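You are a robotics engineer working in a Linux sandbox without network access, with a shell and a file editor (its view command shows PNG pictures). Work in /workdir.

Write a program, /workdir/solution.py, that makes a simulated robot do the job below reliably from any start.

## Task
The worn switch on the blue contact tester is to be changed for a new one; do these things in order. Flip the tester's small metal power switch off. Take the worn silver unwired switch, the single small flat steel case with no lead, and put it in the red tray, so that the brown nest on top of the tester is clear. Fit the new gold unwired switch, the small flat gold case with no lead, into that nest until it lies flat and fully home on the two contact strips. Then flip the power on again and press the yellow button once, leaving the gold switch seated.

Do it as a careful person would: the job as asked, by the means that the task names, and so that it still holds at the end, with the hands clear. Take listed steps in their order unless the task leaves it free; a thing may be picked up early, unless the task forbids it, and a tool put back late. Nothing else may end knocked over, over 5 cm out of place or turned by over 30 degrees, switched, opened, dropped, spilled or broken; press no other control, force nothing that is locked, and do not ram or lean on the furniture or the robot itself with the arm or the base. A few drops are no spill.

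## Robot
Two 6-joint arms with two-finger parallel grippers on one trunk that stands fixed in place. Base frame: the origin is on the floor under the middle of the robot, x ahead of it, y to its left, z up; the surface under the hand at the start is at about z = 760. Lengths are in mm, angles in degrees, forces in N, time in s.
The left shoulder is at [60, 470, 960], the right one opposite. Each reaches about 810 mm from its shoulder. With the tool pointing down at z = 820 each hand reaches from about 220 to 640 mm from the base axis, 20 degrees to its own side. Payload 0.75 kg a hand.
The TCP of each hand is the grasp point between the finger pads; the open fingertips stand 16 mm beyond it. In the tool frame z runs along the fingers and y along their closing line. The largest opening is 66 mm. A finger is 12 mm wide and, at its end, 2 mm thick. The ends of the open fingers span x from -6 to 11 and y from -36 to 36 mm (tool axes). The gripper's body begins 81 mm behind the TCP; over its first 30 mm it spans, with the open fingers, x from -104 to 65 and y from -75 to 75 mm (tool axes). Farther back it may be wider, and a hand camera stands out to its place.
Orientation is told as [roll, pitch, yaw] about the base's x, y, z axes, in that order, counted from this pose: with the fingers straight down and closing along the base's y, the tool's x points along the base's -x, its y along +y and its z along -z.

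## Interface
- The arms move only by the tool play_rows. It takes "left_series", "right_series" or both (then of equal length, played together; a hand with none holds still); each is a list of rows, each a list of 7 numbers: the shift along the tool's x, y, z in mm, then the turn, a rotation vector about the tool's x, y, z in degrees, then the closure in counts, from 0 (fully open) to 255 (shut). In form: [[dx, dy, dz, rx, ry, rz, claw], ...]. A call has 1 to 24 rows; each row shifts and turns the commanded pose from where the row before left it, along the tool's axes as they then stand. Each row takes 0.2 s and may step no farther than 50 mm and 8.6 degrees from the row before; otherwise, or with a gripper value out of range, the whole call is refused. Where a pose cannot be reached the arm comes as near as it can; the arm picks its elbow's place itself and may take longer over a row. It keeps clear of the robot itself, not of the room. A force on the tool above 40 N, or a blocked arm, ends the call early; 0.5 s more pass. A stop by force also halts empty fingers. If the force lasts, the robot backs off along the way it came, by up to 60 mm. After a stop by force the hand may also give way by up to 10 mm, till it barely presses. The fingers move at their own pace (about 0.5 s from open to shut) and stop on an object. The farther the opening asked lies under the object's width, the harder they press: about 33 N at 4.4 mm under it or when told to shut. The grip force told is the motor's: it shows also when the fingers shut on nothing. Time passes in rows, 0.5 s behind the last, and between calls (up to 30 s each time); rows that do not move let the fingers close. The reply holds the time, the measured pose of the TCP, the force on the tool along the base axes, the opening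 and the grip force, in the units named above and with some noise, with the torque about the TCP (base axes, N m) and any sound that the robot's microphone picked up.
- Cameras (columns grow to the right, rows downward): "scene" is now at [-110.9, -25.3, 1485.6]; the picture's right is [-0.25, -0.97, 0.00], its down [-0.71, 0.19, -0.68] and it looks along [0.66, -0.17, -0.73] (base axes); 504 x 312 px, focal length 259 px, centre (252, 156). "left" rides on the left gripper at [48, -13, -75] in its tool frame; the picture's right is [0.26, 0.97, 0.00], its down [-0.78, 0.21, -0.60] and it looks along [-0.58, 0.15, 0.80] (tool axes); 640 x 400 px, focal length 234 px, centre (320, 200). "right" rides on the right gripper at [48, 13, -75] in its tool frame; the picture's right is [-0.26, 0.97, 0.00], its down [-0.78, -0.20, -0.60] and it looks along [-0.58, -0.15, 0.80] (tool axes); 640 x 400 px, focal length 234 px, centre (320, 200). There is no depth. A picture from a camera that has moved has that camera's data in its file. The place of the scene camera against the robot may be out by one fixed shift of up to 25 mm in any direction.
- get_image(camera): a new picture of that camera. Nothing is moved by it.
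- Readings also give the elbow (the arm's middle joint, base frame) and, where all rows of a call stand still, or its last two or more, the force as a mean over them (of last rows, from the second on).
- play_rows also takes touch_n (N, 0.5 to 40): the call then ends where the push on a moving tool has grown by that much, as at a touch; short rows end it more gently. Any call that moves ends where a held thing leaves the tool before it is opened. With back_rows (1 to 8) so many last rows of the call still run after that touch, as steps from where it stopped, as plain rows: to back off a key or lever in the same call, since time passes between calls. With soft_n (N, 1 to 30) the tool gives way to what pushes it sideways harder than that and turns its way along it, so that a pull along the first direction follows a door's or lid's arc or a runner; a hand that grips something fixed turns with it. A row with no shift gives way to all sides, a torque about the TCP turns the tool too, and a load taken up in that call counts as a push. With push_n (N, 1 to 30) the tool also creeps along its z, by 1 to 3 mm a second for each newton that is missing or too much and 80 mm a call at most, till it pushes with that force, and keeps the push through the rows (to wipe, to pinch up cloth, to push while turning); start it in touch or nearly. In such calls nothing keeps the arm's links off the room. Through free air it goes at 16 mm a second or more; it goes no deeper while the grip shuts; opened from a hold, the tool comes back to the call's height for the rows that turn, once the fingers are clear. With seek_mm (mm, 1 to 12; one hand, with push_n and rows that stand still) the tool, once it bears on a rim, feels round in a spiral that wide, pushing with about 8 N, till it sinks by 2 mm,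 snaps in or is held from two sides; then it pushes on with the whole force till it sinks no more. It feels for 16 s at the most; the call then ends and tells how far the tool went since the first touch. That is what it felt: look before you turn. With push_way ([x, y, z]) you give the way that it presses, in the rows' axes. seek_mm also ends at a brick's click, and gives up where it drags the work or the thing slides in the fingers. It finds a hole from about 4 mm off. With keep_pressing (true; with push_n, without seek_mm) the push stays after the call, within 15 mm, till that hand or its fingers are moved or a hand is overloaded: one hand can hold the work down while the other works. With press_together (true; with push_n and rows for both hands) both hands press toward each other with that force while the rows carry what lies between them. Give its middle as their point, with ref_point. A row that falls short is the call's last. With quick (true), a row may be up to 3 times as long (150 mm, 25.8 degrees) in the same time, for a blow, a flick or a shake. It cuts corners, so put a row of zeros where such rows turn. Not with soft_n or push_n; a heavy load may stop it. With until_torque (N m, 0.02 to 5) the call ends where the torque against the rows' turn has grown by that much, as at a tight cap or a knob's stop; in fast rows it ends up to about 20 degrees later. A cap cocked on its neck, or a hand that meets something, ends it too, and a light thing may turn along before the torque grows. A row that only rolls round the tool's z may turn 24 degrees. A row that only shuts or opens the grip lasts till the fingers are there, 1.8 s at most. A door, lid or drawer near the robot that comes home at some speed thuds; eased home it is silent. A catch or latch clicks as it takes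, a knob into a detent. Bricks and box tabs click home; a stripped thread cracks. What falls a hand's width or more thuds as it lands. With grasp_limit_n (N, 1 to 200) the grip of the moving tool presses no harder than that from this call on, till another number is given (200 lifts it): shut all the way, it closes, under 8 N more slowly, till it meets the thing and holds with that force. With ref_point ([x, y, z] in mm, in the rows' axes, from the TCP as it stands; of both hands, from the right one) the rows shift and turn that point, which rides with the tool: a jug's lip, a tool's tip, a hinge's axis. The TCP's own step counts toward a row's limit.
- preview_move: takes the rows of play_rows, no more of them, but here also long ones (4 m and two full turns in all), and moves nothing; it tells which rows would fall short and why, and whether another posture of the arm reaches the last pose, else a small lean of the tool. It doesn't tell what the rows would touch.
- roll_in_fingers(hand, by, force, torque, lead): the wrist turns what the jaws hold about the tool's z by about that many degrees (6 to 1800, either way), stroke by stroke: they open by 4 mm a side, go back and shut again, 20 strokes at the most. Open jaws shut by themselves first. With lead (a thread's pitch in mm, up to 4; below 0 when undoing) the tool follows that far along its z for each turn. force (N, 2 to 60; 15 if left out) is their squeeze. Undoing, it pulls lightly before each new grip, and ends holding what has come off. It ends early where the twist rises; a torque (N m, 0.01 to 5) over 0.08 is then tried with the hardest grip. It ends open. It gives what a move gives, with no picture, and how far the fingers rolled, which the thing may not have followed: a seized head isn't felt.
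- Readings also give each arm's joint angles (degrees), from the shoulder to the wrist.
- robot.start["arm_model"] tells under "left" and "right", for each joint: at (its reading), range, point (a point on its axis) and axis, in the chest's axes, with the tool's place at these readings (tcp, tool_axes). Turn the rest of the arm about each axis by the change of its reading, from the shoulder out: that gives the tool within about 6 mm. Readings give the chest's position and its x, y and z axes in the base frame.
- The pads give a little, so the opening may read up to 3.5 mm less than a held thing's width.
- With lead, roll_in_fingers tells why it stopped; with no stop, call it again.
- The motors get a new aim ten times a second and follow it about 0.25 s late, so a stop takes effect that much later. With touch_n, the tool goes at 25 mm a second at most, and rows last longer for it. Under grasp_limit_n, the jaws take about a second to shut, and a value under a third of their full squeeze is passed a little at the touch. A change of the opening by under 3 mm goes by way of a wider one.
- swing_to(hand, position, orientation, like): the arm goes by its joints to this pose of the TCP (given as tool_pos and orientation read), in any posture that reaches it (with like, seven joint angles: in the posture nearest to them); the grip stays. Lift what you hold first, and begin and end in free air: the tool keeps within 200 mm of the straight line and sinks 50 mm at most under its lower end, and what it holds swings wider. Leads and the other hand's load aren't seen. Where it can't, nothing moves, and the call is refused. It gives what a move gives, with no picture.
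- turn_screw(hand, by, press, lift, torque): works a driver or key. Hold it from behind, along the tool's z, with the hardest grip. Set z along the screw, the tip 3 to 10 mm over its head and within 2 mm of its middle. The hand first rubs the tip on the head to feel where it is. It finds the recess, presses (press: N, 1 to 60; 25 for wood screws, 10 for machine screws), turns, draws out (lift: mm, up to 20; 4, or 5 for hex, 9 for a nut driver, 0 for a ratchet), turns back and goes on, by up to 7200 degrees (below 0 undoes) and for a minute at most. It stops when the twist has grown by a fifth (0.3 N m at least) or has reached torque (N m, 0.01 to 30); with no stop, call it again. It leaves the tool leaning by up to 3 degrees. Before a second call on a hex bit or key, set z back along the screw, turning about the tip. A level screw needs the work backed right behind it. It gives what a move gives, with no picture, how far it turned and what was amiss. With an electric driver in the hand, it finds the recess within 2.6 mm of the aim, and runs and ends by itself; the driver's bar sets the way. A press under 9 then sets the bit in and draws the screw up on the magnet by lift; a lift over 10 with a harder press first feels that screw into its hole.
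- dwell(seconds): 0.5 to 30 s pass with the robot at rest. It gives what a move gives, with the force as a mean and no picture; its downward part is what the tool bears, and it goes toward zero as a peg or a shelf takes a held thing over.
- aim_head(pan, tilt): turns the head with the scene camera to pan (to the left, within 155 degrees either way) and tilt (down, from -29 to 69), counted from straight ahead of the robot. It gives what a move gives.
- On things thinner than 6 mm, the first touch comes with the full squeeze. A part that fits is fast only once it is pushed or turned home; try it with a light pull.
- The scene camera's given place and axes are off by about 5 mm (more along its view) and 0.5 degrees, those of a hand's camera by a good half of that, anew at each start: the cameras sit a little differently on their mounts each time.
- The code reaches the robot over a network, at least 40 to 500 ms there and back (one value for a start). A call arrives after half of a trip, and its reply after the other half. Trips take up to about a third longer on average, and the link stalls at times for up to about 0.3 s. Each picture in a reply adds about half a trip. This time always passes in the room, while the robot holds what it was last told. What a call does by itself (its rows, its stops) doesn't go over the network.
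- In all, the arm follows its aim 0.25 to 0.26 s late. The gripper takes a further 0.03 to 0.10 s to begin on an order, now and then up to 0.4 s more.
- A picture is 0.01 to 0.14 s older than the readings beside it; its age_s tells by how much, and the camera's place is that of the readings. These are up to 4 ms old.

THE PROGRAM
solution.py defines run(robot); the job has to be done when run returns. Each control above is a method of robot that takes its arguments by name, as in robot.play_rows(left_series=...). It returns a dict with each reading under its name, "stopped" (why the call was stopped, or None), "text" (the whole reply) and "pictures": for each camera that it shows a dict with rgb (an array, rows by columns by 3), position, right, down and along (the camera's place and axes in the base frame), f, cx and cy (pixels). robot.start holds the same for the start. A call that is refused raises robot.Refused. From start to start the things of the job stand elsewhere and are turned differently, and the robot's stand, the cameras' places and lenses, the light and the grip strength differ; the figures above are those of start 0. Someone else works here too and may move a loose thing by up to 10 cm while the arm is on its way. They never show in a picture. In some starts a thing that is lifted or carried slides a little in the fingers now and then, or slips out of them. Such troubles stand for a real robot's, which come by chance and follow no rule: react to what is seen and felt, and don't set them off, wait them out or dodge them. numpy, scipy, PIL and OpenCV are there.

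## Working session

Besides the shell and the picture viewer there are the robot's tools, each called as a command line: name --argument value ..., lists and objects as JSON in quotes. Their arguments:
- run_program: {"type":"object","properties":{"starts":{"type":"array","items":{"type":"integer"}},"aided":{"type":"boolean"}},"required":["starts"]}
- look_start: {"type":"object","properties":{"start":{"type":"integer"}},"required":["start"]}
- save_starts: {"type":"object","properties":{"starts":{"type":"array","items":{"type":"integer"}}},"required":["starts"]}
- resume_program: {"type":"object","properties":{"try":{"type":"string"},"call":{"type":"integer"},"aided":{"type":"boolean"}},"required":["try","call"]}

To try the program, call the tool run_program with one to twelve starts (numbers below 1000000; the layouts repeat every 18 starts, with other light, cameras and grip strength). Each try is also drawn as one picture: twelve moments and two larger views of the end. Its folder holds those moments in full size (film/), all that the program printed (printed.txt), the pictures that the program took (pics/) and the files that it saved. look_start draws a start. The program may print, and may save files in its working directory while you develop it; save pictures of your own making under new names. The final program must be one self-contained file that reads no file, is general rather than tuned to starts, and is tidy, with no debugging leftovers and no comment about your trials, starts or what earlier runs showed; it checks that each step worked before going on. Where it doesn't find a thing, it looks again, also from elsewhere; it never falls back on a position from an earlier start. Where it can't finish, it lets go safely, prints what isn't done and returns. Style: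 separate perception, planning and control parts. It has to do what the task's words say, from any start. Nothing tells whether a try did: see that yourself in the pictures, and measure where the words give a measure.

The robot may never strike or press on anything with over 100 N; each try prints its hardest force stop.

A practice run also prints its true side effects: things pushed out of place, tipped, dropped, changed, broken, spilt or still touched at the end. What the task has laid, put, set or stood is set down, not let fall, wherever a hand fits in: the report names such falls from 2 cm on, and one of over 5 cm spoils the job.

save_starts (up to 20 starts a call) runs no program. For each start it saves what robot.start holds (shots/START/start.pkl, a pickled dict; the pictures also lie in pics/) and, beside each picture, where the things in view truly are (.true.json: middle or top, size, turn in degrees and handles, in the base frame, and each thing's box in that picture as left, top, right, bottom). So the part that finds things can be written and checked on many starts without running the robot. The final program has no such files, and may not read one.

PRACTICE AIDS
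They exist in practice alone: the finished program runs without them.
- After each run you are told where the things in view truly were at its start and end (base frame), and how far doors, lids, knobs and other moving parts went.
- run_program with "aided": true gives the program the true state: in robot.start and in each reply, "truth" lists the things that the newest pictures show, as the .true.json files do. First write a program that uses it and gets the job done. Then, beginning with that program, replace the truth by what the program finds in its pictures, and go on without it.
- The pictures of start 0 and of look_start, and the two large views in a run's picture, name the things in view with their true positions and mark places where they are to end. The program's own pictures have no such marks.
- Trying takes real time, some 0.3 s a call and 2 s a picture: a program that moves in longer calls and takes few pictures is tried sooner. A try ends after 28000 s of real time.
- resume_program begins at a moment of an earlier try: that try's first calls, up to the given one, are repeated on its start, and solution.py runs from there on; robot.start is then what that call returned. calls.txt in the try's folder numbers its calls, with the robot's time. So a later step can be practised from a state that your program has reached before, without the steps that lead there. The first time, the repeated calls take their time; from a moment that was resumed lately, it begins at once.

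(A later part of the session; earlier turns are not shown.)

```bash
cd /workdir; mkdir -p src; cat > src/a_geometry.py <<'E'
"""Change the worn silver switch on the blue contact tester for the new gold one.

The arms' readings are millimetres and degrees off, so the tester itself is the ruler: its
outlines are fitted to the hand cameras' pictures, which tells where a hand truly is, and the
switch cases and the tray are found in that frame.  Lengths are in mm, angles in degrees.

Parts: geometry and shapes, perception, planning, control, the job.
"""
from collections import namedtuple

import cv2
import numpy as np
from scipy.ndimage import gaussian_filter1d, maximum_filter
from scipy.spatial.transform import Rotation

# ======================================================================================
# Geometry and shapes
# ======================================================================================

UP = np.array([0.0, 0.0, 1.0])
FINGERS_DOWN = np.diag([-1.0, 1.0, -1.0])


def turn(rotation_vector):
    return Rotation.from_rotvec(rotation_vector, degrees=True).as_matrix()


def turn_between(start, end):
    """Rotation vector, in base axes, that takes one orientation to another."""
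    return Rotation.from_matrix(end @ start.T).as_rotvec(degrees=True)


def wrap(angle, period=360.0):
    return (angle + period / 2) % period - period / 2


def compass(angle):
    return np.array([np.cos(np.radians(angle)), np.sin(np.radians(angle)), 0.0])


def bearing(vector):
    return np.degrees(np.arctan2(vector[1], vector[0]))


def length(vector):
    return np.linalg.norm(vector, axis=-1)


def lattice(half_spans, step):
    """Offsets on a regular grid that reaches half_spans either way along x, y and z."""
    axes = [np.arange(-(span // step), span // step + 1) * step for span in half_spans]
    return np.stack(np.meshgrid(*axes, indexing="ij"), -1).reshape(-1, 3)


class Pose:
    """A rigid frame: origin p and axes R (as columns)."""

    def __init__(self, p, R=None):
        self.p = np.array(p, float)
        self.R = np.eye(3) if R is None else R

    @classmethod
    def level(cls, p, yaw):
        return cls(p, turn(UP * yaw))

    @property
    def yaw(self):
        return bearing(self.R[:, 0])

    @property
    def tilt(self):
        return np.degrees(np.arccos(min(1.0, abs(self.R[2, 2]))))

    def __matmul__(self, other):
        return Pose(self.place(other.p), self.R @ other.R)

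    def inverse(self):
        return Pose(-self.R.T @ self.p, self.R.T)

    def place(self, points):
        return np.asarray(points, float) @ self.R.T + self.p

    def local(self, points):
        return (np.asarray(points, float) - self.p) @ self.R

    def shifted(self, offset):
        return Pose(self.p + offset, self.R)


def block(xs, ys, zs):
    return np.array([[x, y, z] for z in zs for x in xs for y in ys], float)


def drum(x, y, radius, zs):
    return np.array([[x, y, z] + radius * compass(a) for z in zs for a in range(0, 360, 20)])


# A part is a convex solid.  Its tint weighs log(R, G, B) so that the part outscores its
# surroundings; PLAIN stands for a contrast of any kind.
Part = namedtuple("Part", "corners tint")
PLAIN, WARM, RED, DARK = (0, 0, 0), (1, 0, -1), (1, -1, 0), (-0.15, -0.15, -0.15)

BENCH_Z = 760.0

# The tester's frame: origin in the middle of the nest's pocket, level with the nest's rim;
# x towards the display, y to the left, z up.
RIM_HEIGHT = 72.0
PANEL_Z, POCKET_Z = -9.2, -2.0
NEST_HALF = np.array([22.4, 27.3])
POCKET_HALF = np.array([12.5, 15.0])
HOUSING_X, HOUSING_Y = (-47.0, 107.0), (-159.0, 55.0)
BUTTON_TOP = np.array([-3.0, -72.0, -0.6])
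LEVER_PIVOT = np.array([-3.0, -125.0, -6.0])
TESTER_PARTS = (
    Part(block((-43.7, 103.8), (-155.5, 51.8), [PANEL_Z]), WARM),
    Part(block((48.4, 77.7), (-62.8, 38.7), [PANEL_Z + 0.6]), DARK),
    Part(block((-22.4, 22.4), (-27.35, 27.35), (PANEL_Z, -0.35)), RED),
    Part(drum(*BUTTON_TOP[:2], 11.8, (PANEL_Z + 0.5, BUTTON_TOP[2])), WARM),
)

# A switch case's frame: origin in the middle of its underside, x along its length.
CASE_SIZE = np.array([24.0, 19.0, 8.0])
CASE_PARTS = (
    Part(block((-11.6, 11.6), (-9.1, 9.1), [7.7]), PLAIN),
    Part(block((-11.8, 11.8), (-9.3, 9.3), (0.5, 7.5)), PLAIN),
)

# The tray's frame: origin in the middle of its underside, x along its length.
TRAY_HALF, TRAY_HEIGHT, TRAY_FLOOR = np.array([75.0, 60.0]), 40.0, 3.0
TRAY_PARTS = (Part(block((-74, 74), (-59, 59), (0, TRAY_HEIGHT)), RED),)

# One finger in the tool's frame, with y counted outwards from its pad.
FINGER_END = np.array([[11, 0.26, 16], [1, 0, 15.2], [15.75, 12.7, -9.5], [-7.7, 2.35, -9.5]])
FINGER_HULLS = (
    np.array([[11, 0, 16], [1, 0, 15.2], [17, 16, -16], [-24, 7, -58], [24, 0, -58],
              [24, 30, -58], [-24, 30, -40]], float),
    np.array([[16, 10, -22], [19, 22, -27], [27, 30, -38], [30, 30, -50], [27, 31, -60],
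              [14, 38, -66], [-24, 30, -58], [28, 0, -50]], float),
)
FULL_OPENING = 66.0


def both_fingers(points, opening):
    """The given points of one finger, placed on each of the two."""
    return [(points + [0, opening / 2, 0]) * [1, side, 1] for side in (-1, 1)]
E
cat > src/b_perception.py <<'E'


# ======================================================================================
# Perception
# ======================================================================================

Outline = namedtuple("Outline", "points tangents tints parts sides")
Fit = namedtuple("Fit", "pose outline seen matched")

# Takes log(R, G, B) to brightness and two colour differences of like weight.
OPPONENT = np.array([[0.33, 0.33, 0.33], [1.3, -1.3, 0.0], [0.5, 0.5, -1.0]], np.float32).T


def camera_pose(picture):
    axes = np.column_stack([picture["right"], picture["down"], picture["along"]])
    return Pose(picture["position"], Rotation.from_matrix(axes).as_matrix())


class View:
    """A picture, the camera's pose as best known, and which pixels the fingers leave clear."""

    def __init__(self, picture, pose):
        self.rgb = np.asarray(picture["rgb"], np.float32)
        self.log = np.log(self.rgb + 12)
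        self.pose = pose
        self.focal = picture["f"]
        self.centre = np.array([picture["cx"], picture["cy"]]) - 0.5
        self.clear = np.zeros(self.rgb.shape[:2], np.uint8)
        self.clear[3:-3, 3:-3] = 1

    def hide(self, solids):
        for corners in solids:
            hull = cv2.convexHull(np.rint(self.project(corners)).astype(np.int32))
            cv2.fillConvexPoly(self.clear, hull, 0)
            cv2.polylines(self.clear, [hull], True, 0, 5)

    def project(self, points):
        local = self.pose.local(points)
        return local[..., :2] * self.focal / np.maximum(local[..., 2:], 5.0) + self.centre

    def pixels_per_mm(self, point):
        return self.focal / max(self.pose.local(point)[2], 30.0)

    def pick(self, image, pixels):
        """Nearest-pixel values; places outside the picture read its border."""
        cols = np.clip(pixels[..., 0] + 0.5, 0, image.shape[1] - 1).astype(np.intp)
        rows = np.clip(pixels[..., 1] + 0.5, 0, image.shape[0] - 1).astype(np.intp)
        return image[rows, cols]

    def sees(self, pixels):
        return self.pick(self.clear, pixels) > 0

    def sample(self, image, pixels):
        """Interpolated values at a two-dimensional array of pixels."""
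        return cv2.remap(image, pixels.astype(np.float32), None, cv2.INTER_LINEAR,
                         borderMode=cv2.BORDER_REPLICATE)

    def colour(self, points):
        """Median RGB at those of the points that are in sight, or None."""
        pixels = self.project(points)
        pixels = pixels[self.sees(pixels)]
        return np.median(self.pick(self.rgb, pixels), axis=0) if len(pixels) >= 4 else None


def trace_outline(view, pose, parts, spacing):
    """Points along the parts' silhouettes, in the model's frame, about spacing pixels apart."""
    pieces = []
    for number, part in enumerate(parts):
        pixels = view.project(pose.place(part.corners))
        hull = cv2.convexHull(pixels.astype(np.float32), returnPoints=False)[:, 0]
        for a, b in zip(hull, np.roll(hull, -1)):
            count = int(np.clip(length(pixels[b] - pixels[a]) / spacing, 1, 60))
            edge = part.corners[b] - part.corners[a]
            steps = (np.arange(count)[:, None] + 0.5) / count
            pieces.append((part.corners[a] + steps * edge, np.tile(edge / length(edge), (count, 1)),
                           np.tile(part.tint, (count, 1)), np.full(count, number),
                           np.full(count, len(pieces))))
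    return Outline(*(np.concatenate(column) for column in zip(*pieces)))


def project_outline(view, pose, outline):
    """The outline's points in the base frame, their pixels and outward normals there."""
    points = pose.place(outline.points)
    pixels = view.project(points)
    along = view.project(points + outline.tangents @ pose.R.T) - pixels
    normals = along[:, ::-1] * [1, -1] / (length(along)[:, None] + 1e-9)
    return points, pixels, normals


def contrast(difference, tints):
    """Strength of an inside-minus-outside difference of log colours, by each point's tint."""
    if tints.any():
        return (difference * tints).sum(-1)
    return length(difference @ OPPONENT)


def probe(view, pose, outline, offsets, slack, full=0.2):
    """Edge evidence from 0 to 1 for each offset of the model (rows) and outline point (columns).

    slack is how far (mm) an edge may lie from the outline; hidden points give NaN.
    """
    gap = max(1.2, slack * view.pixels_per_mm(pose.p))
    image = cv2.GaussianBlur(view.log, (0, 0), 0.4 * gap)
    points, _, normals = project_outline(view, pose, outline)
    evidence = []
    for chunk in np.array_split(offsets, 1 + len(offsets) * len(points) // 200000):
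        pixels = view.project(points + chunk[:, None])
        inner, outer = pixels - gap * normals, pixels + gap * normals
        strength = contrast(view.pick(image, inner) - view.pick(image, outer), outline.tints)
        evidence.append(np.where(view.sees(inner) & view.sees(outer),
                                 np.clip(strength / full, -0.5, 1), np.nan))
    return np.concatenate(evidence)


def find_edges(view, pixels, normals, tints, reach):
    """Sub-pixel distance along each normal to the best edge within reach, or NaN."""
    steps = np.arange(-reach - 3, reach + 3.1, 0.5)
    probes = pixels[:, None] + steps[:, None] * normals[:, None]
    slope = gaussian_filter1d(view.sample(view.log, probes), 1.8, axis=1, order=1)
    strength = contrast(-slope, tints[:, None]) * view.sees(probes)
    peaks = (strength == maximum_filter(strength, (1, 3))) & (abs(steps) <= reach)
    best = np.clip((peaks * strength / (1 + (steps / reach) ** 2)).argmax(1), 6, len(steps) - 7)
    rows = np.arange(len(pixels))

    # The edge's middle is taken on the plain colours, as logarithms pull it to the dark side.
    colours = view.sample(view.rgb, probes)
    jump = colours[rows, best + 3] - colours[rows, best - 3]
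    rise = gaussian_filter1d((colours * jump[:, None]).sum(-1), 1.0, axis=1, order=1)
    window = best[:, None] + np.arange(-3, 4)
    weights = np.maximum(rise[rows[:, None], window], 0) ** 2 + 1e-9
    distance = (weights * steps[window]).sum(1) / weights.sum(1)
    found = peaks[rows, best] & (strength[rows, best] > 0.008)
    return np.where(found, distance, np.nan)


def fit_pose(view, parts, pose, freedom, reaches, spacing=4):
    """Move a model from pose until its outline lies on the picture's edges.

    freedom is how far it may plausibly shift along (mm) and turn about (degrees) the base's
    x, y and z; reaches are the shrinking widths (pixels) of the search for edges.
    """
    start, change = pose, np.zeros(6)
    stiffness = np.diag(1 / np.maximum(freedom, 1e-3) ** 2)
    for reach in reaches:
        outline = trace_outline(view, pose, parts, spacing)
        _, pixels, normals = project_outline(view, pose, outline)
        distance = find_edges(view, pixels, normals, outline.tints, reach)
        found = np.isfinite(distance)
        edges = pixels + np.nan_to_num(distance)[:, None] * normals
        for scale in reach * np.array([0.6, 0.4, 0.25, 0.2, 0.2]):
            points = pose.place(outline.points)
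            here = view.project(points)
            miss = ((edges - here) * normals).sum(1)
            gain = np.column_stack([((view.project(points + 0.1 * axis) - here) * normals).sum(1)
                                    for axis in np.eye(3)]) / 0.1
            jacobian = np.hstack([gain, np.radians(np.cross(points - pose.p, gain))])
            weighted = jacobian.T * (found / (1 + (miss / scale) ** 2) ** 2)
            change += np.linalg.solve(weighted @ jacobian + stiffness,
                                      weighted @ miss - stiffness @ change)
            pose = Pose(start.p + change[:3], turn(change[3:]) @ start.R)
    return Fit(pose, outline, view.sees(pixels), found & (abs(miss) < 0.5 * reach))


def distinct_best(scores, places, count, apart):
    """Indices of up to count top scores whose places lie apart from one another."""
    scores, chosen = np.array(scores, float), []
    while len(chosen) < count and np.isfinite(scores).any():
        chosen.append(int(np.nanargmax(scores)))
        scores[length(places - places[chosen[-1]]) < apart] = np.nan
    return chosen


def plan_view(view, height, pitch):
    """The bench as seen from above at this height: places, log colours and what is in sight."""
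    xs, ys = np.arange(150, 800, pitch), np.arange(-550, 550, pitch)
    places = np.stack(np.meshgrid(xs, ys, [height], indexing="ij"), -1)[:, :, 0]
    pixels = view.project(places)
    return places, view.sample(view.log, pixels), view.sees(pixels)


def find_spots(view, height, tint, size, count):
    """Places at this height where a patch of about this size stands out in this tint."""
    places, colours, seen = plan_view(view, height, size / 8)
    value = colours @ np.float32(tint)
    relief = cv2.GaussianBlur(value, (0, 0), 2.0) - cv2.GaussianBlur(value, (0, 0), 7.0)
    peaks = (relief == maximum_filter(relief, 7)) & seen & (relief > 0.02)
    return places[peaks][np.argsort(-relief[peaks])[:count]]


# ---- the fingers ---------------------------------------------------------------------

def fit_fingers(view, tool, opening):
    """Where the open fingers are in a view whose camera was placed by the nominal mount.

    Returns their pose and the share of their outline that lies on edges.
    """
    parts = [Part(corners, PLAIN) for corners in both_fingers(FINGER_END, opening)]
    outline = trace_outline(view, tool, parts, 4)
    outline = Outline(*(column[outline.points[:, 2] > -9.4] for column in outline))
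    offsets = lattice((10, 10, 10), 1.0) @ tool.R.T
    evidence = probe(view, tool, outline, offsets, 0.7, full=0.4)
    scores = np.nanmean(evidence, 1) - 0.0005 * length(offsets) ** 2
    best = None
    for index in distinct_best(scores, offsets, 4, 3.0):
        fit = fit_pose(view, parts, tool.shifted(offsets[index]), [3, 3, 3, 0.1, 0.1, 0.1],
                       (3, 2, 1.5, 1.2), spacing=3)
        real = fit.outline.points[:, 2] > -9.4
        shares = [fit.matched[real & (fit.outline.sides == side)].mean()
                  for side in np.unique(fit.outline.sides[real])]
        if best is None or np.mean(shares) > best[1]:
            best = fit.pose, np.mean(shares)
    return best


# ---- the tester ----------------------------------------------------------------------

def part_scores(evidence, outline):
    """Mean evidence of each part, with hidden points counting as none."""
    return np.stack([np.nan_to_num(evidence[:, outline.parts == part]).mean(1)
                     for part in np.unique(outline.parts)], 1)


def search_tester(view):
    """Rough pose of the tester anywhere in a view, from its yellow button outwards, or None."""
    offsets = lattice((6, 6, 0), 3.0)
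    best_score, best_pose = 0.0, None
    for button in find_spots(view, BENCH_Z + RIM_HEIGHT - 4, WARM, 24, 12):
        for yaw in range(0, 360, 6):
            pose = Pose.level(button + 4 * UP - turn(UP * yaw) @ (BUTTON_TOP * [1, 1, 0]), yaw)
            outline = trace_outline(view, pose, TESTER_PARTS, 3)
            panel, _, nest, knob = part_scores(probe(view, pose, outline, offsets, 4.0), outline).T
            scores = np.minimum(nest, knob) + np.minimum(2 * panel, nest)
            if scores.max() > best_score:
                best_score, best_pose = scores.max(), pose.shifted(offsets[scores.argmax()])
    return (best_pose, best_score)


def track_tester(view, expected, shift, twist):
    """The tester's exact pose in a hand's view, within shift (mm) and twist (degrees), or None."""
    def refine(pose, reaches):
        return fit_pose(view, TESTER_PARTS, pose, [shift / 2] * 3 + [twist / 2] * 3, reaches)

    def sound(fit):
        counts = np.bincount(fit.outline.sides, fit.matched)
        parts = np.bincount(fit.outline.parts, fit.matched)
        return (fit.matched.sum() >= max(40, 0.55 * fit.seen.sum())
                and (counts >= 3).sum() >= 4 and (parts >= 6).sum() >= 2)

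    step = max(2.5, shift / 9)
    outline = trace_outline(view, expected, TESTER_PARTS, 9)
    offsets = lattice((shift, shift, shift * 0.6), step)
    scores = part_scores(probe(view, expected, outline, offsets, step), outline).sum(1)
    fits = [refine(expected.shifted(offsets[index]), (10, 7, 4, 2.5, 2))
            for index in distinct_best(scores, offsets, 3, 2.5 * step)]
    fits.append(refine(expected, (7, 4, 2.5, 2)))
    best = max(fits, key=lambda fit: fit.matched.sum())
    return best if sound(best) else None
E
cat > dev/lib.py <<'E'
import glob,pickle,json,sys,time
exec(''.join(open(f).read() for f in sorted(glob.glob('/workdir/src/[a-z]_*.py'))))
np.set_printoptions(suppress=True,linewidth=170,precision=2)
def start(s): return pickle.load(open(f'/workdir/shots/{s}/start.pkl','rb'))
def truth(s):
    T={}
    for c in ['scene','left','right']:
        for t in json.load(open(f'/workdir/shots/{s}/pics/000_{c}.true.json'))['things']:
            n=t['name']
            if n=='unwired switch': n='gold' if t['centre'][2]<800 else 'silver'
            T[n]=t
    return T
def read_pose(r,h): return Pose(r[h+'_tool_pos'],Rotation.from_euler('xyz',r[h+'_orientation'],degrees=True).as_matrix()@FINGERS_DOWN)
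def draw(view,fits,s=2):
    im=cv2.resize(view.rgb.astype(np.uint8),None,fx=s,fy=s,interpolation=cv2.INTER_CUBIC)
    for f in fits:
        for q,a,m in zip(view.project(f.pose.place(f.outline.points)),f.seen,f.matched):
            if abs(q).max()<5000: cv2.circle(im,(int((q[0]+.5)*s),int((q[1]+.5)*s)),1,(0,255,0) if m else (255,0,255) if a else (0,128,255),-1)
    return im
E
cat > dev/t6.py <<'E'
exec(open('dev/lib.py').read())
mount=pickle.load(open('dev/mount.pkl','rb'))
O={'left':[],'right':[]}
for s in sorted(int(d.split('/')[-1]) for d in glob.glob('shots/*')):
    st=start(s); T=truth(s); t0=time.time()
    v=View(st['pictures']['scene'],camera_pose(st['pictures']['scene']))
    p,sc=search_tester(v); out=f"{s} {sc:.2f} {p.p-T['tester nest']['top']} {wrap(p.yaw):.0f} t{time.time()-t0:.1f}"
    for h in('left','right'):
        v=View(st['pictures'][h],Pose(*mount[h])); f,q=fit_fingers(v,Pose([0,0,0]),st[h+'_width']); out+=f' | {-f.p} {q:.2f}'
        if q>.8: O[h].append(-f.p)
    print(out)
for h in O: print(h,len(O[h]),np.mean(O[h],0),np.std(O[h],0))
E
python3 dev/t6.py
```

```text
0 1.57 [7. 7. 2.] 0 t2.4 | [-1.51  2.74 -4.78] 0.70 | [ 3.3  -0.65  3.69] 0.69
1 1.65 [16.  3.  2.] 0 t2.4 | [ 4.97 -1.89 -4.65] 0.83 | [ 5.49  3.71 -4.25] 0.95
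2 1.57 [13.  5.  2.] 0 t2.5 | [ 5.58 -0.04 -6.89] 0.91 | [3.07 1.4  0.3 ] 0.91
3 1.69 [ 1. -2.  2.] 0 t2.5 | [ 7.21 -1.32 -9.64] 0.68 | [ 0.86 -1.84  3.81] 0.70
4 1.84 [32. 22.  2.] 0 t2.7 | [-1.71  0.3   2.68] 0.92 | [ 0.12 -3.33 -0.31] 0.99
5 1.76 [14.51 11.29  2.  ] -6 t2.8 | [ 3.36  3.29 -0.6 ] 0.90 | [ 4.89 -0.43  2.81] 0.80
6 1.77 [7. 3. 2.] 0 t2.6 | [ 2.99  0.73 -3.52] 0.91 | [ 3.75 -2.13  1.6 ] 0.66
7 1.68 [29.51  1.29  2.  ] -6 t2.9 | [ 2.34 -0.73 -1.21] 0.70 | [1.06 2.75 0.41] 0.97
8 1.42 [23.  7.  2.] 0 t2.7 | [ 2.12 -2.06  0.34] 0.86 | [ 3.72 -1.56  0.13] 0.85
9 1.87 [14.51  7.29  2.  ] -6 t2.9 | [ 3.26  1.36 -4.24] 0.96 | [ 2.45 -1.72  1.39] 0.77
10 1.67 [1. 2. 2.] 0 t3.1 | [ 2.22  1.36 -2.76] 0.77 | [2.17 1.87 0.06] 0.86
11 1.63 [2. 2. 2.] 0 t2.3 | [ 6.39 -0.34 -3.31] 0.79 | [5.96 0.65 4.28] 0.94
12 1.60 [1. 8. 2.] 0 t2.3 | [ 2.48 -0.86 -2.49] 0.88 | [ 4.02 -2.72 -1.09] 0.96
13 1.60 [10.  7.  2.] 0 t2.4 | [2.17 3.24 1.56] 0.85 | [ 4.05 -2.19 -0.38] 0.92
14 0.88 [-224. -271.    2.] 90 t2.4 | [ 3.3   2.03 -5.66] 0.77 | [4.1  1.08 0.74] 0.91
15 1.37 [17.  4.  2.] 0 t2.4 | [4.29 2.   1.59] 0.85 | [ 0.85 -1.16 -1.75] 0.96
16 1.72 [23.51  3.29  2.  ] -6 t2.3 | [ 2.82 -1.75 -2.71] 0.78 | [ 4.23  0.72 -0.89] 0.78
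17 1.17 [-117.49 -204.71    2.  ] -6 t2.3 | [ 1.84 -2.43 -6.5 ] 0.99 | [-0.99  3.58  2.58] 0.94
left 11 [ 2.85  0.33 -2.07] [1.84 1.93 3.21]
right 13 [2.96 0.28 0.27] [2.07 2.28 2.06]
```

```bash
cd /workdir && ls && ls src dev runs && wc -l src/*.py && cat src/a_geometry.py
```

```text
dev
pics
runs
shots
solution.py
src
start0
dev:
a.png
ba.py
base.py
cams.pkl
cams2.pkl
fing.py
fitm.py
id0.pkl
id1.pkl
kin.py
lib.py
mlog.py
mont.py
mount.pkl
scene_m0.png
scene_m1.png
summ.py
t1.py
t2.py
t3.py
t4.py
t5.py
t6.py

runs:
002_start9
003_start0
004_start0
005_start0
006_start0
007_start0
007_start18

src:
a_geometry.py
b_perception.py
  145 src/a_geometry.py
  257 src/b_perception.py
  402 total
"""Change the worn silver switch on the blue contact tester for the new gold one.

The arms' readings are millimetres and degrees off, so the tester itself is the ruler: its
outlines are fitted to the hand cameras' pictures, which tells where a hand truly is, and the
switch cases and the tray are found in that frame.  Lengths are in mm, angles in degrees.

Parts: geometry and shapes, perception, planning, control, the job.
"""
from collections import namedtuple

import cv2
import numpy as np
from scipy.ndimage import gaussian_filter1d, maximum_filter
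from scipy.spatial.transform import Rotation

# ======================================================================================
# Geometry and shapes
# ======================================================================================

UP = np.array([0.0, 0.0, 1.0])
FINGERS_DOWN = np.diag([-1.0, 1.0, -1.0])


def turn(rotation_vector):
    return Rotation.from_rotvec(rotation_vector, degrees=True).as_matrix()


def turn_between(start, end):
    """Rotation vector, in base axes, that takes one orientation to another."""
    return Rotation.from_matrix(end @ start.T).as_rotvec(degrees=True)


def wrap(angle, period=360.0):
    return (angle + period / 2) % period - period / 2


def compass(angle):
    return np.array([np.cos(np.radians(angle)), np.sin(np.radians(angle)), 0.0])


def bearing(vector):
    return np.degrees(np.arctan2(vector[1], vector[0]))


def length(vector):
    return np.linalg.norm(vector, axis=-1)


def lattice(half_spans, step):
    """Offsets on a regular grid that reaches half_spans either way along x, y and z."""
    axes = [np.arange(-(span // step), span // step + 1) * step for span in half_spans]
    return np.stack(np.meshgrid(*axes, indexing="ij"), -1).reshape(-1, 3)


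class Pose:
    """A rigid frame: origin p and axes R (as columns)."""

    def __init__(self, p, R=None):
        self.p = np.array(p, float)
        self.R = np.eye(3) if R is None else R

    @classmethod
    def level(cls, p, yaw):
        return cls(p, turn(UP * yaw))

    @property
    def yaw(self):
        return bearing(self.R[:, 0])

    @property
    def tilt(self):
        return np.degrees(np.arccos(min(1.0, abs(self.R[2, 2]))))

    def __matmul__(self, other):
        return Pose(self.place(other.p), self.R @ other.R)

    def inverse(self):
        return Pose(-self.R.T @ self.p, self.R.T)

    def place(self, points):
        return np.asarray(points, float) @ self.R.T + self.p

    def local(self, points):
        return (np.asarray(points, float) - self.p) @ self.R

    def shifted(self, offset):
        return Pose(self.p + offset, self.R)


def block(xs, ys, zs):
    return np.array([[x, y, z] for z in zs for x in xs for y in ys], float)


def drum(x, y, radius, zs):
    return np.array([[x, y, z] + radius * compass(a) for z in zs for a in range(0, 360, 20)])


# A part is a convex solid.  Its tint weighs log(R, G, B) so that the part outscores its
# surroundings; PLAIN stands for a contrast of any kind.
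Part = namedtuple("Part", "corners tint")
PLAIN, WARM, RED, DARK = (0, 0, 0), (1, 0, -1), (1, -1, 0), (-0.15, -0.15, -0.15)

BENCH_Z = 760.0

# The tester's frame: origin in the middle of the nest's pocket, level with the nest's rim;
# x towards the display, y to the left, z up.
RIM_HEIGHT = 72.0
PANEL_Z, POCKET_Z = -9.2, -2.0
NEST_HALF = np.array([22.4, 27.3])
POCKET_HALF = np.array([12.5, 15.0])
HOUSING_X, HOUSING_Y = (-47.0, 107.0), (-159.0, 55.0)
BUTTON_TOP = np.array([-3.0, -72.0, -0.6])
LEVER_PIVOT = np.array([-3.0, -125.0, -6.0])
TESTER_PARTS = (
    Part(block((-43.7, 103.8), (-155.5, 51.8), [PANEL_Z]), WARM),
    Part(block((48.4, 77.7), (-62.8, 38.7), [PANEL_Z + 0.6]), DARK),
    Part(block((-22.4, 22.4), (-27.35, 27.35), (PANEL_Z, -0.35)), RED),
    Part(drum(*BUTTON_TOP[:2], 11.8, (PANEL_Z + 0.5, BUTTON_TOP[2])), WARM),
)

# A switch case's frame: origin in the middle of its underside, x along its length.
CASE_SIZE = np.array([24.0, 19.0, 8.0])
CASE_PARTS = (
    Part(block((-11.6, 11.6), (-9.1, 9.1), [7.7]), PLAIN),
    Part(block((-11.8, 11.8), (-9.3, 9.3), (0.5, 7.5)), PLAIN),
)

# The tray's frame: origin in the middle of its underside, x along its length.
TRAY_HALF, TRAY_HEIGHT, TRAY_FLOOR = np.array([75.0, 60.0]), 40.0, 3.0
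TRAY_PARTS = (Part(block((-74, 74), (-59, 59), (0, TRAY_HEIGHT)), RED),)

# One finger in the tool's frame, with y counted outwards from its pad.
FINGER_END = np.array([[11, 0.26, 16], [1, 0, 15.2], [15.75, 12.7, -9.5], [-7.7, 2.35, -9.5]])
FINGER_HULLS = (
    np.array([[11, 0, 16], [1, 0, 15.2], [17, 16, -16], [-24, 7, -58], [24, 0, -58],
              [24, 30, -58], [-24, 30, -40]], float),
    np.array([[16, 10, -22], [19, 22, -27], [27, 30, -38], [30, 30, -50], [27, 31, -60],
              [14, 38, -66], [-24, 30, -58], [28, 0, -50]], float),
)
FULL_OPENING = 66.0


def both_fingers(points, opening):
    """The given points of one finger, placed on each of the two."""
    return [(points + [0, opening / 2, 0]) * [1, side, 1] for side in (-1, 1)]
```

```bash
cd /workdir && cat src/b_perception.py && cat dev/lib.py dev/base.py dev/kin.py dev/t6.py dev/mlog.py
```

```text
# ======================================================================================
# Perception
# ======================================================================================

Outline = namedtuple("Outline", "points tangents tints parts sides")
Fit = namedtuple("Fit", "pose outline seen matched")

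# Takes log(R, G, B) to brightness and two colour differences of like weight.
OPPONENT = np.array([[0.33, 0.33, 0.33], [1.3, -1.3, 0.0], [0.5, 0.5, -1.0]], np.float32).T


def camera_pose(picture):
    axes = np.column_stack([picture["right"], picture["down"], picture["along"]])
    return Pose(picture["position"], Rotation.from_matrix(axes).as_matrix())


class View:
    """A picture, the camera's pose as best known, and which pixels the fingers leave clear."""

    def __init__(self, picture, pose):
        self.rgb = np.asarray(picture["rgb"], np.float32)
        self.log = np.log(self.rgb + 12)
        self.pose = pose
        self.focal = picture["f"]
        self.centre = np.array([picture["cx"], picture["cy"]]) - 0.5
        self.clear = np.zeros(self.rgb.shape[:2], np.uint8)
        self.clear[3:-3, 3:-3] = 1

    def hide(self, solids):
        for corners in solids:
            hull = cv2.convexHull(np.rint(self.project(corners)).astype(np.int32))
            cv2.fillConvexPoly(self.clear, hull, 0)
            cv2.polylines(self.clear, [hull], True, 0, 5)

    def project(self, points):
        local = self.pose.local(points)
        return local[..., :2] * self.focal / np.maximum(local[..., 2:], 5.0) + self.centre

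    def pixels_per_mm(self, point):
        return self.focal / max(self.pose.local(point)[2], 30.0)

    def pick(self, image, pixels):
        """Nearest-pixel values; places outside the picture read its border."""
        cols = np.clip(pixels[..., 0] + 0.5, 0, image.shape[1] - 1).astype(np.intp)
        rows = np.clip(pixels[..., 1] + 0.5, 0, image.shape[0] - 1).astype(np.intp)
        return image[rows, cols]

    def sees(self, pixels):
        return self.pick(self.clear, pixels) > 0

    def sample(self, image, pixels):
        """Interpolated values at a two-dimensional array of pixels."""
        return cv2.remap(image, pixels.astype(np.float32), None, cv2.INTER_LINEAR,
                         borderMode=cv2.BORDER_REPLICATE)

    def colour(self, points):
        """Median RGB at those of the points that are in sight, or None."""
        pixels = self.project(points)
        pixels = pixels[self.sees(pixels)]
        return np.median(self.pick(self.rgb, pixels), axis=0) if len(pixels) >= 4 else None


def trace_outline(view, pose, parts, spacing):
    """Points along the parts' silhouettes, in the model's frame, about spacing pixels apart."""
    pieces = []
    for number, part in enumerate(parts):
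        pixels = view.project(pose.place(part.corners))
        hull = cv2.convexHull(pixels.astype(np.float32), returnPoints=False)[:, 0]
        for a, b in zip(hull, np.roll(hull, -1)):
            count = int(np.clip(length(pixels[b] - pixels[a]) / spacing, 1, 60))
            edge = part.corners[b] - part.corners[a]
            steps = (np.arange(count)[:, None] + 0.5) / count
            pieces.append((part.corners[a] + steps * edge, np.tile(edge / length(edge), (count, 1)),
                           np.tile(part.tint, (count, 1)), np.full(count, number),
                           np.full(count, len(pieces))))
    return Outline(*(np.concatenate(column) for column in zip(*pieces)))


def project_outline(view, pose, outline):
    """The outline's points in the base frame, their pixels and outward normals there."""
    points = pose.place(outline.points)
    pixels = view.project(points)
    along = view.project(points + outline.tangents @ pose.R.T) - pixels
    normals = along[:, ::-1] * [1, -1] / (length(along)[:, None] + 1e-9)
    return points, pixels, normals


def contrast(difference, tints):
    """Strength of an inside-minus-outside difference of log colours, by each point's tint."""
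    if tints.any():
        return (difference * tints).sum(-1)
    return length(difference @ OPPONENT)


def probe(view, pose, outline, offsets, slack, full=0.2):
    """Edge evidence from 0 to 1 for each offset of the model (rows) and outline point (columns).

    slack is how far (mm) an edge may lie from the outline; hidden points give NaN.
    """
    gap = max(1.2, slack * view.pixels_per_mm(pose.p))
    image = cv2.GaussianBlur(view.log, (0, 0), 0.4 * gap)
    points, _, normals = project_outline(view, pose, outline)
    evidence = []
    for chunk in np.array_split(offsets, 1 + len(offsets) * len(points) // 200000):
        pixels = view.project(points + chunk[:, None])
        inner, outer = pixels - gap * normals, pixels + gap * normals
        strength = contrast(view.pick(image, inner) - view.pick(image, outer), outline.tints)
        evidence.append(np.where(view.sees(inner) & view.sees(outer),
                                 np.clip(strength / full, -0.5, 1), np.nan))
    return np.concatenate(evidence)


def find_edges(view, pixels, normals, tints, reach):
    """Sub-pixel distance along each normal to the best edge within reach, or NaN."""
    steps = np.arange(-reach - 3, reach + 3.1, 0.5)
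    probes = pixels[:, None] + steps[:, None] * normals[:, None]
    slope = gaussian_filter1d(view.sample(view.log, probes), 1.8, axis=1, order=1)
    strength = contrast(-slope, tints[:, None]) * view.sees(probes)
    peaks = (strength == maximum_filter(strength, (1, 3))) & (abs(steps) <= reach)
    best = np.clip((peaks * strength / (1 + (steps / reach) ** 2)).argmax(1), 6, len(steps) - 7)
    rows = np.arange(len(pixels))

    # The edge's middle is taken on the plain colours, as logarithms pull it to the dark side.
    colours = view.sample(view.rgb, probes)
    jump = colours[rows, best + 3] - colours[rows, best - 3]
    rise = gaussian_filter1d((colours * jump[:, None]).sum(-1), 1.0, axis=1, order=1)
    window = best[:, None] + np.arange(-3, 4)
    weights = np.maximum(rise[rows[:, None], window], 0) ** 2 + 1e-9
    distance = (weights * steps[window]).sum(1) / weights.sum(1)
    found = peaks[rows, best] & (strength[rows, best] > 0.008)
    return np.where(found, distance, np.nan)


def fit_pose(view, parts, pose, freedom, reaches, spacing=4):
    """Move a model from pose until its outline lies on the picture's edges.

    freedom is how far it may plausibly shift along (mm) and turn about (degrees) the base's
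    x, y and z; reaches are the shrinking widths (pixels) of the search for edges.
    """
    start, change = pose, np.zeros(6)
    stiffness = np.diag(1 / np.maximum(freedom, 1e-3) ** 2)
    for reach in reaches:
        outline = trace_outline(view, pose, parts, spacing)
        _, pixels, normals = project_outline(view, pose, outline)
        distance = find_edges(view, pixels, normals, outline.tints, reach)
        found = np.isfinite(distance)
        edges = pixels + np.nan_to_num(distance)[:, None] * normals
        for scale in reach * np.array([0.6, 0.4, 0.25, 0.2, 0.2]):
            points = pose.place(outline.points)
            here = view.project(points)
            miss = ((edges - here) * normals).sum(1)
            gain = np.column_stack([((view.project(points + 0.1 * axis) - here) * normals).sum(1)
                                    for axis in np.eye(3)]) / 0.1
            jacobian = np.hstack([gain, np.radians(np.cross(points - pose.p, gain))])
            weighted = jacobian.T * (found / (1 + (miss / scale) ** 2) ** 2)
            change += np.linalg.solve(weighted @ jacobian + stiffness,
                                      weighted @ miss - stiffness @ change)
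            pose = Pose(start.p + change[:3], turn(change[3:]) @ start.R)
    return Fit(pose, outline, view.sees(pixels), found & (abs(miss) < 0.5 * reach))


def distinct_best(scores, places, count, apart):
    """Indices of up to count top scores whose places lie apart from one another."""
    scores, chosen = np.array(scores, float), []
    while len(chosen) < count and np.isfinite(scores).any():
        chosen.append(int(np.nanargmax(scores)))
        scores[length(places - places[chosen[-1]]) < apart] = np.nan
    return chosen


def plan_view(view, height, pitch):
    """The bench as seen from above at this height: places, log colours and what is in sight."""
    xs, ys = np.arange(150, 800, pitch), np.arange(-550, 550, pitch)
    places = np.stack(np.meshgrid(xs, ys, [height], indexing="ij"), -1)[:, :, 0]
    pixels = view.project(places)
    return places, view.sample(view.log, pixels), view.sees(pixels)


def find_spots(view, height, tint, size, count):
    """Places at this height where a patch of about this size stands out in this tint."""
    places, colours, seen = plan_view(view, height, size / 8)
    value = colours @ np.float32(tint)
    relief = cv2.GaussianBlur(value, (0, 0), 2.0) - cv2.GaussianBlur(value, (0, 0), 7.0)
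    peaks = (relief == maximum_filter(relief, 7)) & seen & (relief > 0.02)
    return places[peaks][np.argsort(-relief[peaks])[:count]]


# ---- the fingers ---------------------------------------------------------------------

def fit_fingers(view, tool, opening):
    """Where the open fingers are in a view whose camera was placed by the nominal mount.

    Returns their pose and the share of their outline that lies on edges.
    """
    parts = [Part(corners, PLAIN) for corners in both_fingers(FINGER_END, opening)]
    outline = trace_outline(view, tool, parts, 4)
    outline = Outline(*(column[outline.points[:, 2] > -9.4] for column in outline))
    offsets = lattice((10, 10, 10), 1.0) @ tool.R.T
    evidence = probe(view, tool, outline, offsets, 0.7, full=0.4)
    scores = np.nanmean(evidence, 1) - 0.0005 * length(offsets) ** 2
    best = None
    for index in distinct_best(scores, offsets, 4, 3.0):
        fit = fit_pose(view, parts, tool.shifted(offsets[index]), [3, 3, 3, 0.1, 0.1, 0.1],
                       (3, 2, 1.5, 1.2), spacing=3)
        real = fit.outline.points[:, 2] > -9.4
        shares = [fit.matched[real & (fit.outline.sides == side)].mean()
                  for side in np.unique(fit.outline.sides[real])]
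        if best is None or np.mean(shares) > best[1]:
            best = fit.pose, np.mean(shares)
    return best


# ---- the tester ----------------------------------------------------------------------

def part_scores(evidence, outline):
    """Mean evidence of each part, with hidden points counting as none."""
    return np.stack([np.nan_to_num(evidence[:, outline.parts == part]).mean(1)
                     for part in np.unique(outline.parts)], 1)


def search_tester(view):
    """Rough pose of the tester anywhere in a view, from its yellow button outwards, or None."""
    offsets = lattice((6, 6, 0), 3.0)
    best_score, best_pose = 0.0, None
    for button in find_spots(view, BENCH_Z + RIM_HEIGHT - 4, WARM, 24, 12):
        for yaw in range(0, 360, 6):
            pose = Pose.level(button + 4 * UP - turn(UP * yaw) @ (BUTTON_TOP * [1, 1, 0]), yaw)
            outline = trace_outline(view, pose, TESTER_PARTS, 3)
            panel, _, nest, knob = part_scores(probe(view, pose, outline, offsets, 4.0), outline).T
            scores = np.minimum(nest, knob) + np.minimum(2 * panel, nest)
            if scores.max() > best_score:
                best_score, best_pose = scores.max(), pose.shifted(offsets[scores.argmax()])
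    return (best_pose, best_score)


def track_tester(view, expected, shift, twist):
    """The tester's exact pose in a hand's view, within shift (mm) and twist (degrees), or None."""
    def refine(pose, reaches):
        return fit_pose(view, TESTER_PARTS, pose, [shift / 2] * 3 + [twist / 2] * 3, reaches)

    def sound(fit):
        counts = np.bincount(fit.outline.sides, fit.matched)
        parts = np.bincount(fit.outline.parts, fit.matched)
        return (fit.matched.sum() >= max(40, 0.55 * fit.seen.sum())
                and (counts >= 3).sum() >= 4 and (parts >= 6).sum() >= 2)

    step = max(2.5, shift / 9)
    outline = trace_outline(view, expected, TESTER_PARTS, 9)
    offsets = lattice((shift, shift, shift * 0.6), step)
    scores = part_scores(probe(view, expected, outline, offsets, step), outline).sum(1)
    fits = [refine(expected.shifted(offsets[index]), (10, 7, 4, 2.5, 2))
            for index in distinct_best(scores, offsets, 3, 2.5 * step)]
    fits.append(refine(expected, (7, 4, 2.5, 2)))
    best = max(fits, key=lambda fit: fit.matched.sum())
    return best if sound(best) else None
import glob,pickle,json,sys,time
exec(''.join(open(f).read() for f in sorted(glob.glob('/workdir/src/[a-z]_*.py'))))
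np.set_printoptions(suppress=True,linewidth=170,precision=2)
def start(s): return pickle.load(open(f'/workdir/shots/{s}/start.pkl','rb'))
def truth(s):
    T={}
    for c in ['scene','left','right']:
        for t in json.load(open(f'/workdir/shots/{s}/pics/000_{c}.true.json'))['things']:
            n=t['name']
            if n=='unwired switch': n='gold' if t['centre'][2]<800 else 'silver'
            T[n]=t
    return T
def read_pose(r,h): return Pose(r[h+'_tool_pos'],Rotation.from_euler('xyz',r[h+'_orientation'],degrees=True).as_matrix()@FINGERS_DOWN)
def draw(view,fits,s=2):
    im=cv2.resize(view.rgb.astype(np.uint8),None,fx=s,fy=s,interpolation=cv2.INTER_CUBIC)
    for f in fits:
        for q,a,m in zip(view.project(f.pose.place(f.outline.points)),f.seen,f.matched):
            if abs(q).max()<5000: cv2.circle(im,(int((q[0]+.5)*s),int((q[1]+.5)*s)),1,(0,255,0) if m else (255,0,255) if a else (0,128,255),-1)
    return im
import numpy as np, pickle, time, json
from scipy.spatial.transform import Rotation as Rot
R0=np.diag([-1.,1.,-1.])
def rpy2R(o): return Rot.from_euler('xyz',o,degrees=True).as_matrix()@R0
def R2rpy(R): return Rot.from_matrix(R@R0.T).as_euler('xyz',degrees=True)
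def pose(r,h): return np.array(r[h+'_tool_pos'],float),rpy2R(r[h+'_orientation'])
def rows_between(p0,Ra,p1,Rb,claw,step=40,turn=7):
    rv=Rot.from_matrix(Ra.T@Rb).as_rotvec()
    n=max(1,int(np.ceil(max(np.linalg.norm(p1-p0)/step,np.degrees(np.linalg.norm(rv))/turn))))
    rows=[];R=Ra
    for i in range(n):
        rows.append([*(R.T@(p1-p0)/n),*np.degrees(rv/n),claw]); R=R@Rot.from_rotvec(rv/n).as_matrix()
    return [[float(v) for v in r] for r in rows]
def show(r,h,tag=''):
    print(tag,'t',r['clock'],r[h+'_tool_pos'],r[h+'_orientation'],'F',r[h+'_force'],'w',r[h+'_width'],r[h+'_grip_force'],'q',r[h+'_joint angles'],'stop',r['stopped'],list(r.get('pictures',{}).keys()))
class Kin:
    def __init__(s,start,h):
        m=start['arm_model'][h]; k=[0,1,3,4,5,6]
        C=np.array(start['chest axes'],float).T; o=np.array(start['chest position'],float)
        s.at=np.array(m['at'])[k]; s.pt=np.array(m['point'])[k]@C.T+o; ax=np.array(m['axis'])[k]@C.T; s.ax=ax/np.linalg.norm(ax,axis=1)[:,None]
        s.tcp=C@m['tcp']+o; s.R=Rot.from_matrix(C@np.array(m['tool_axes']).T).as_matrix()
    def fk(s,q):
        R=np.eye(3);t=np.zeros(3);A=[];P=[]
        for a,p,Q in zip(s.ax,s.pt,Rot.from_rotvec(s.ax*np.radians(q-s.at)[:,None]).as_matrix()):
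            A.append(R@a);P.append(R@p+t); t=R@(p-Q@p)+t; R=R@Q
        tcp=R@s.tcp+t; A=np.array(A)
        return tcp,R@s.R,np.vstack([np.cross(A,tcp-np.array(P)).T,A.T])
    def ik(s,p,R,q):
        q=np.array(q,float)
        for _ in range(20):
            p0,R_,J=s.fk(q); e=np.r_[p-p0,Rot.from_matrix(R@R_.T).as_rotvec()]
            d=np.degrees(np.linalg.solve(J,e)); q+=d/max(1,abs(d).max()/15)
            if abs(d).max()<1e-4: break
        return q
exec(open('dev/lib.py').read())
mount=pickle.load(open('dev/mount.pkl','rb'))
O={'left':[],'right':[]}
for s in sorted(int(d.split('/')[-1]) for d in glob.glob('shots/*')):
    st=start(s); T=truth(s); t0=time.time()
    v=View(st['pictures']['scene'],camera_pose(st['pictures']['scene']))
    p,sc=search_tester(v); out=f"{s} {sc:.2f} {p.p-T['tester nest']['top']} {wrap(p.yaw):.0f} t{time.time()-t0:.1f}"
    for h in('left','right'):
        v=View(st['pictures'][h],Pose(*mount[h])); f,q=fit_fingers(v,Pose([0,0,0]),st[h+'_width']); out+=f' | {-f.p} {q:.2f}'
        if q>.8: O[h].append(-f.p)
    print(out)
for h in O: print(h,len(O[h]),np.mean(O[h],0),np.std(O[h],0))
import pickle,numpy as np,cv2,sys
L=pickle.load(open(sys.argv[1]+'/log.pkl','rb'))['log']
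idx=[int(a) for a in sys.argv[2].split(',')]; sc=float(sys.argv[3]); nc=int(sys.argv[4])
ims=[]
for i in idx:
    im=np.ascontiguousarray(L[i]['pic']['rgb'][::-1,::-1,::-1]); im=cv2.resize(im,None,fx=sc,fy=sc,interpolation=cv2.INTER_AREA if sc<1 else cv2.INTER_CUBIC)
    cv2.putText(im,str(i),(5,20),0,0.7,(0,255,255),2); ims.append(im)
while len(ims)%nc: ims.append(ims[0]*0)
cv2.imwrite('dev/a.png',np.vstack([np.hstack(ims[i:i+nc]) for i in range(0,len(ims),nc)]))
```

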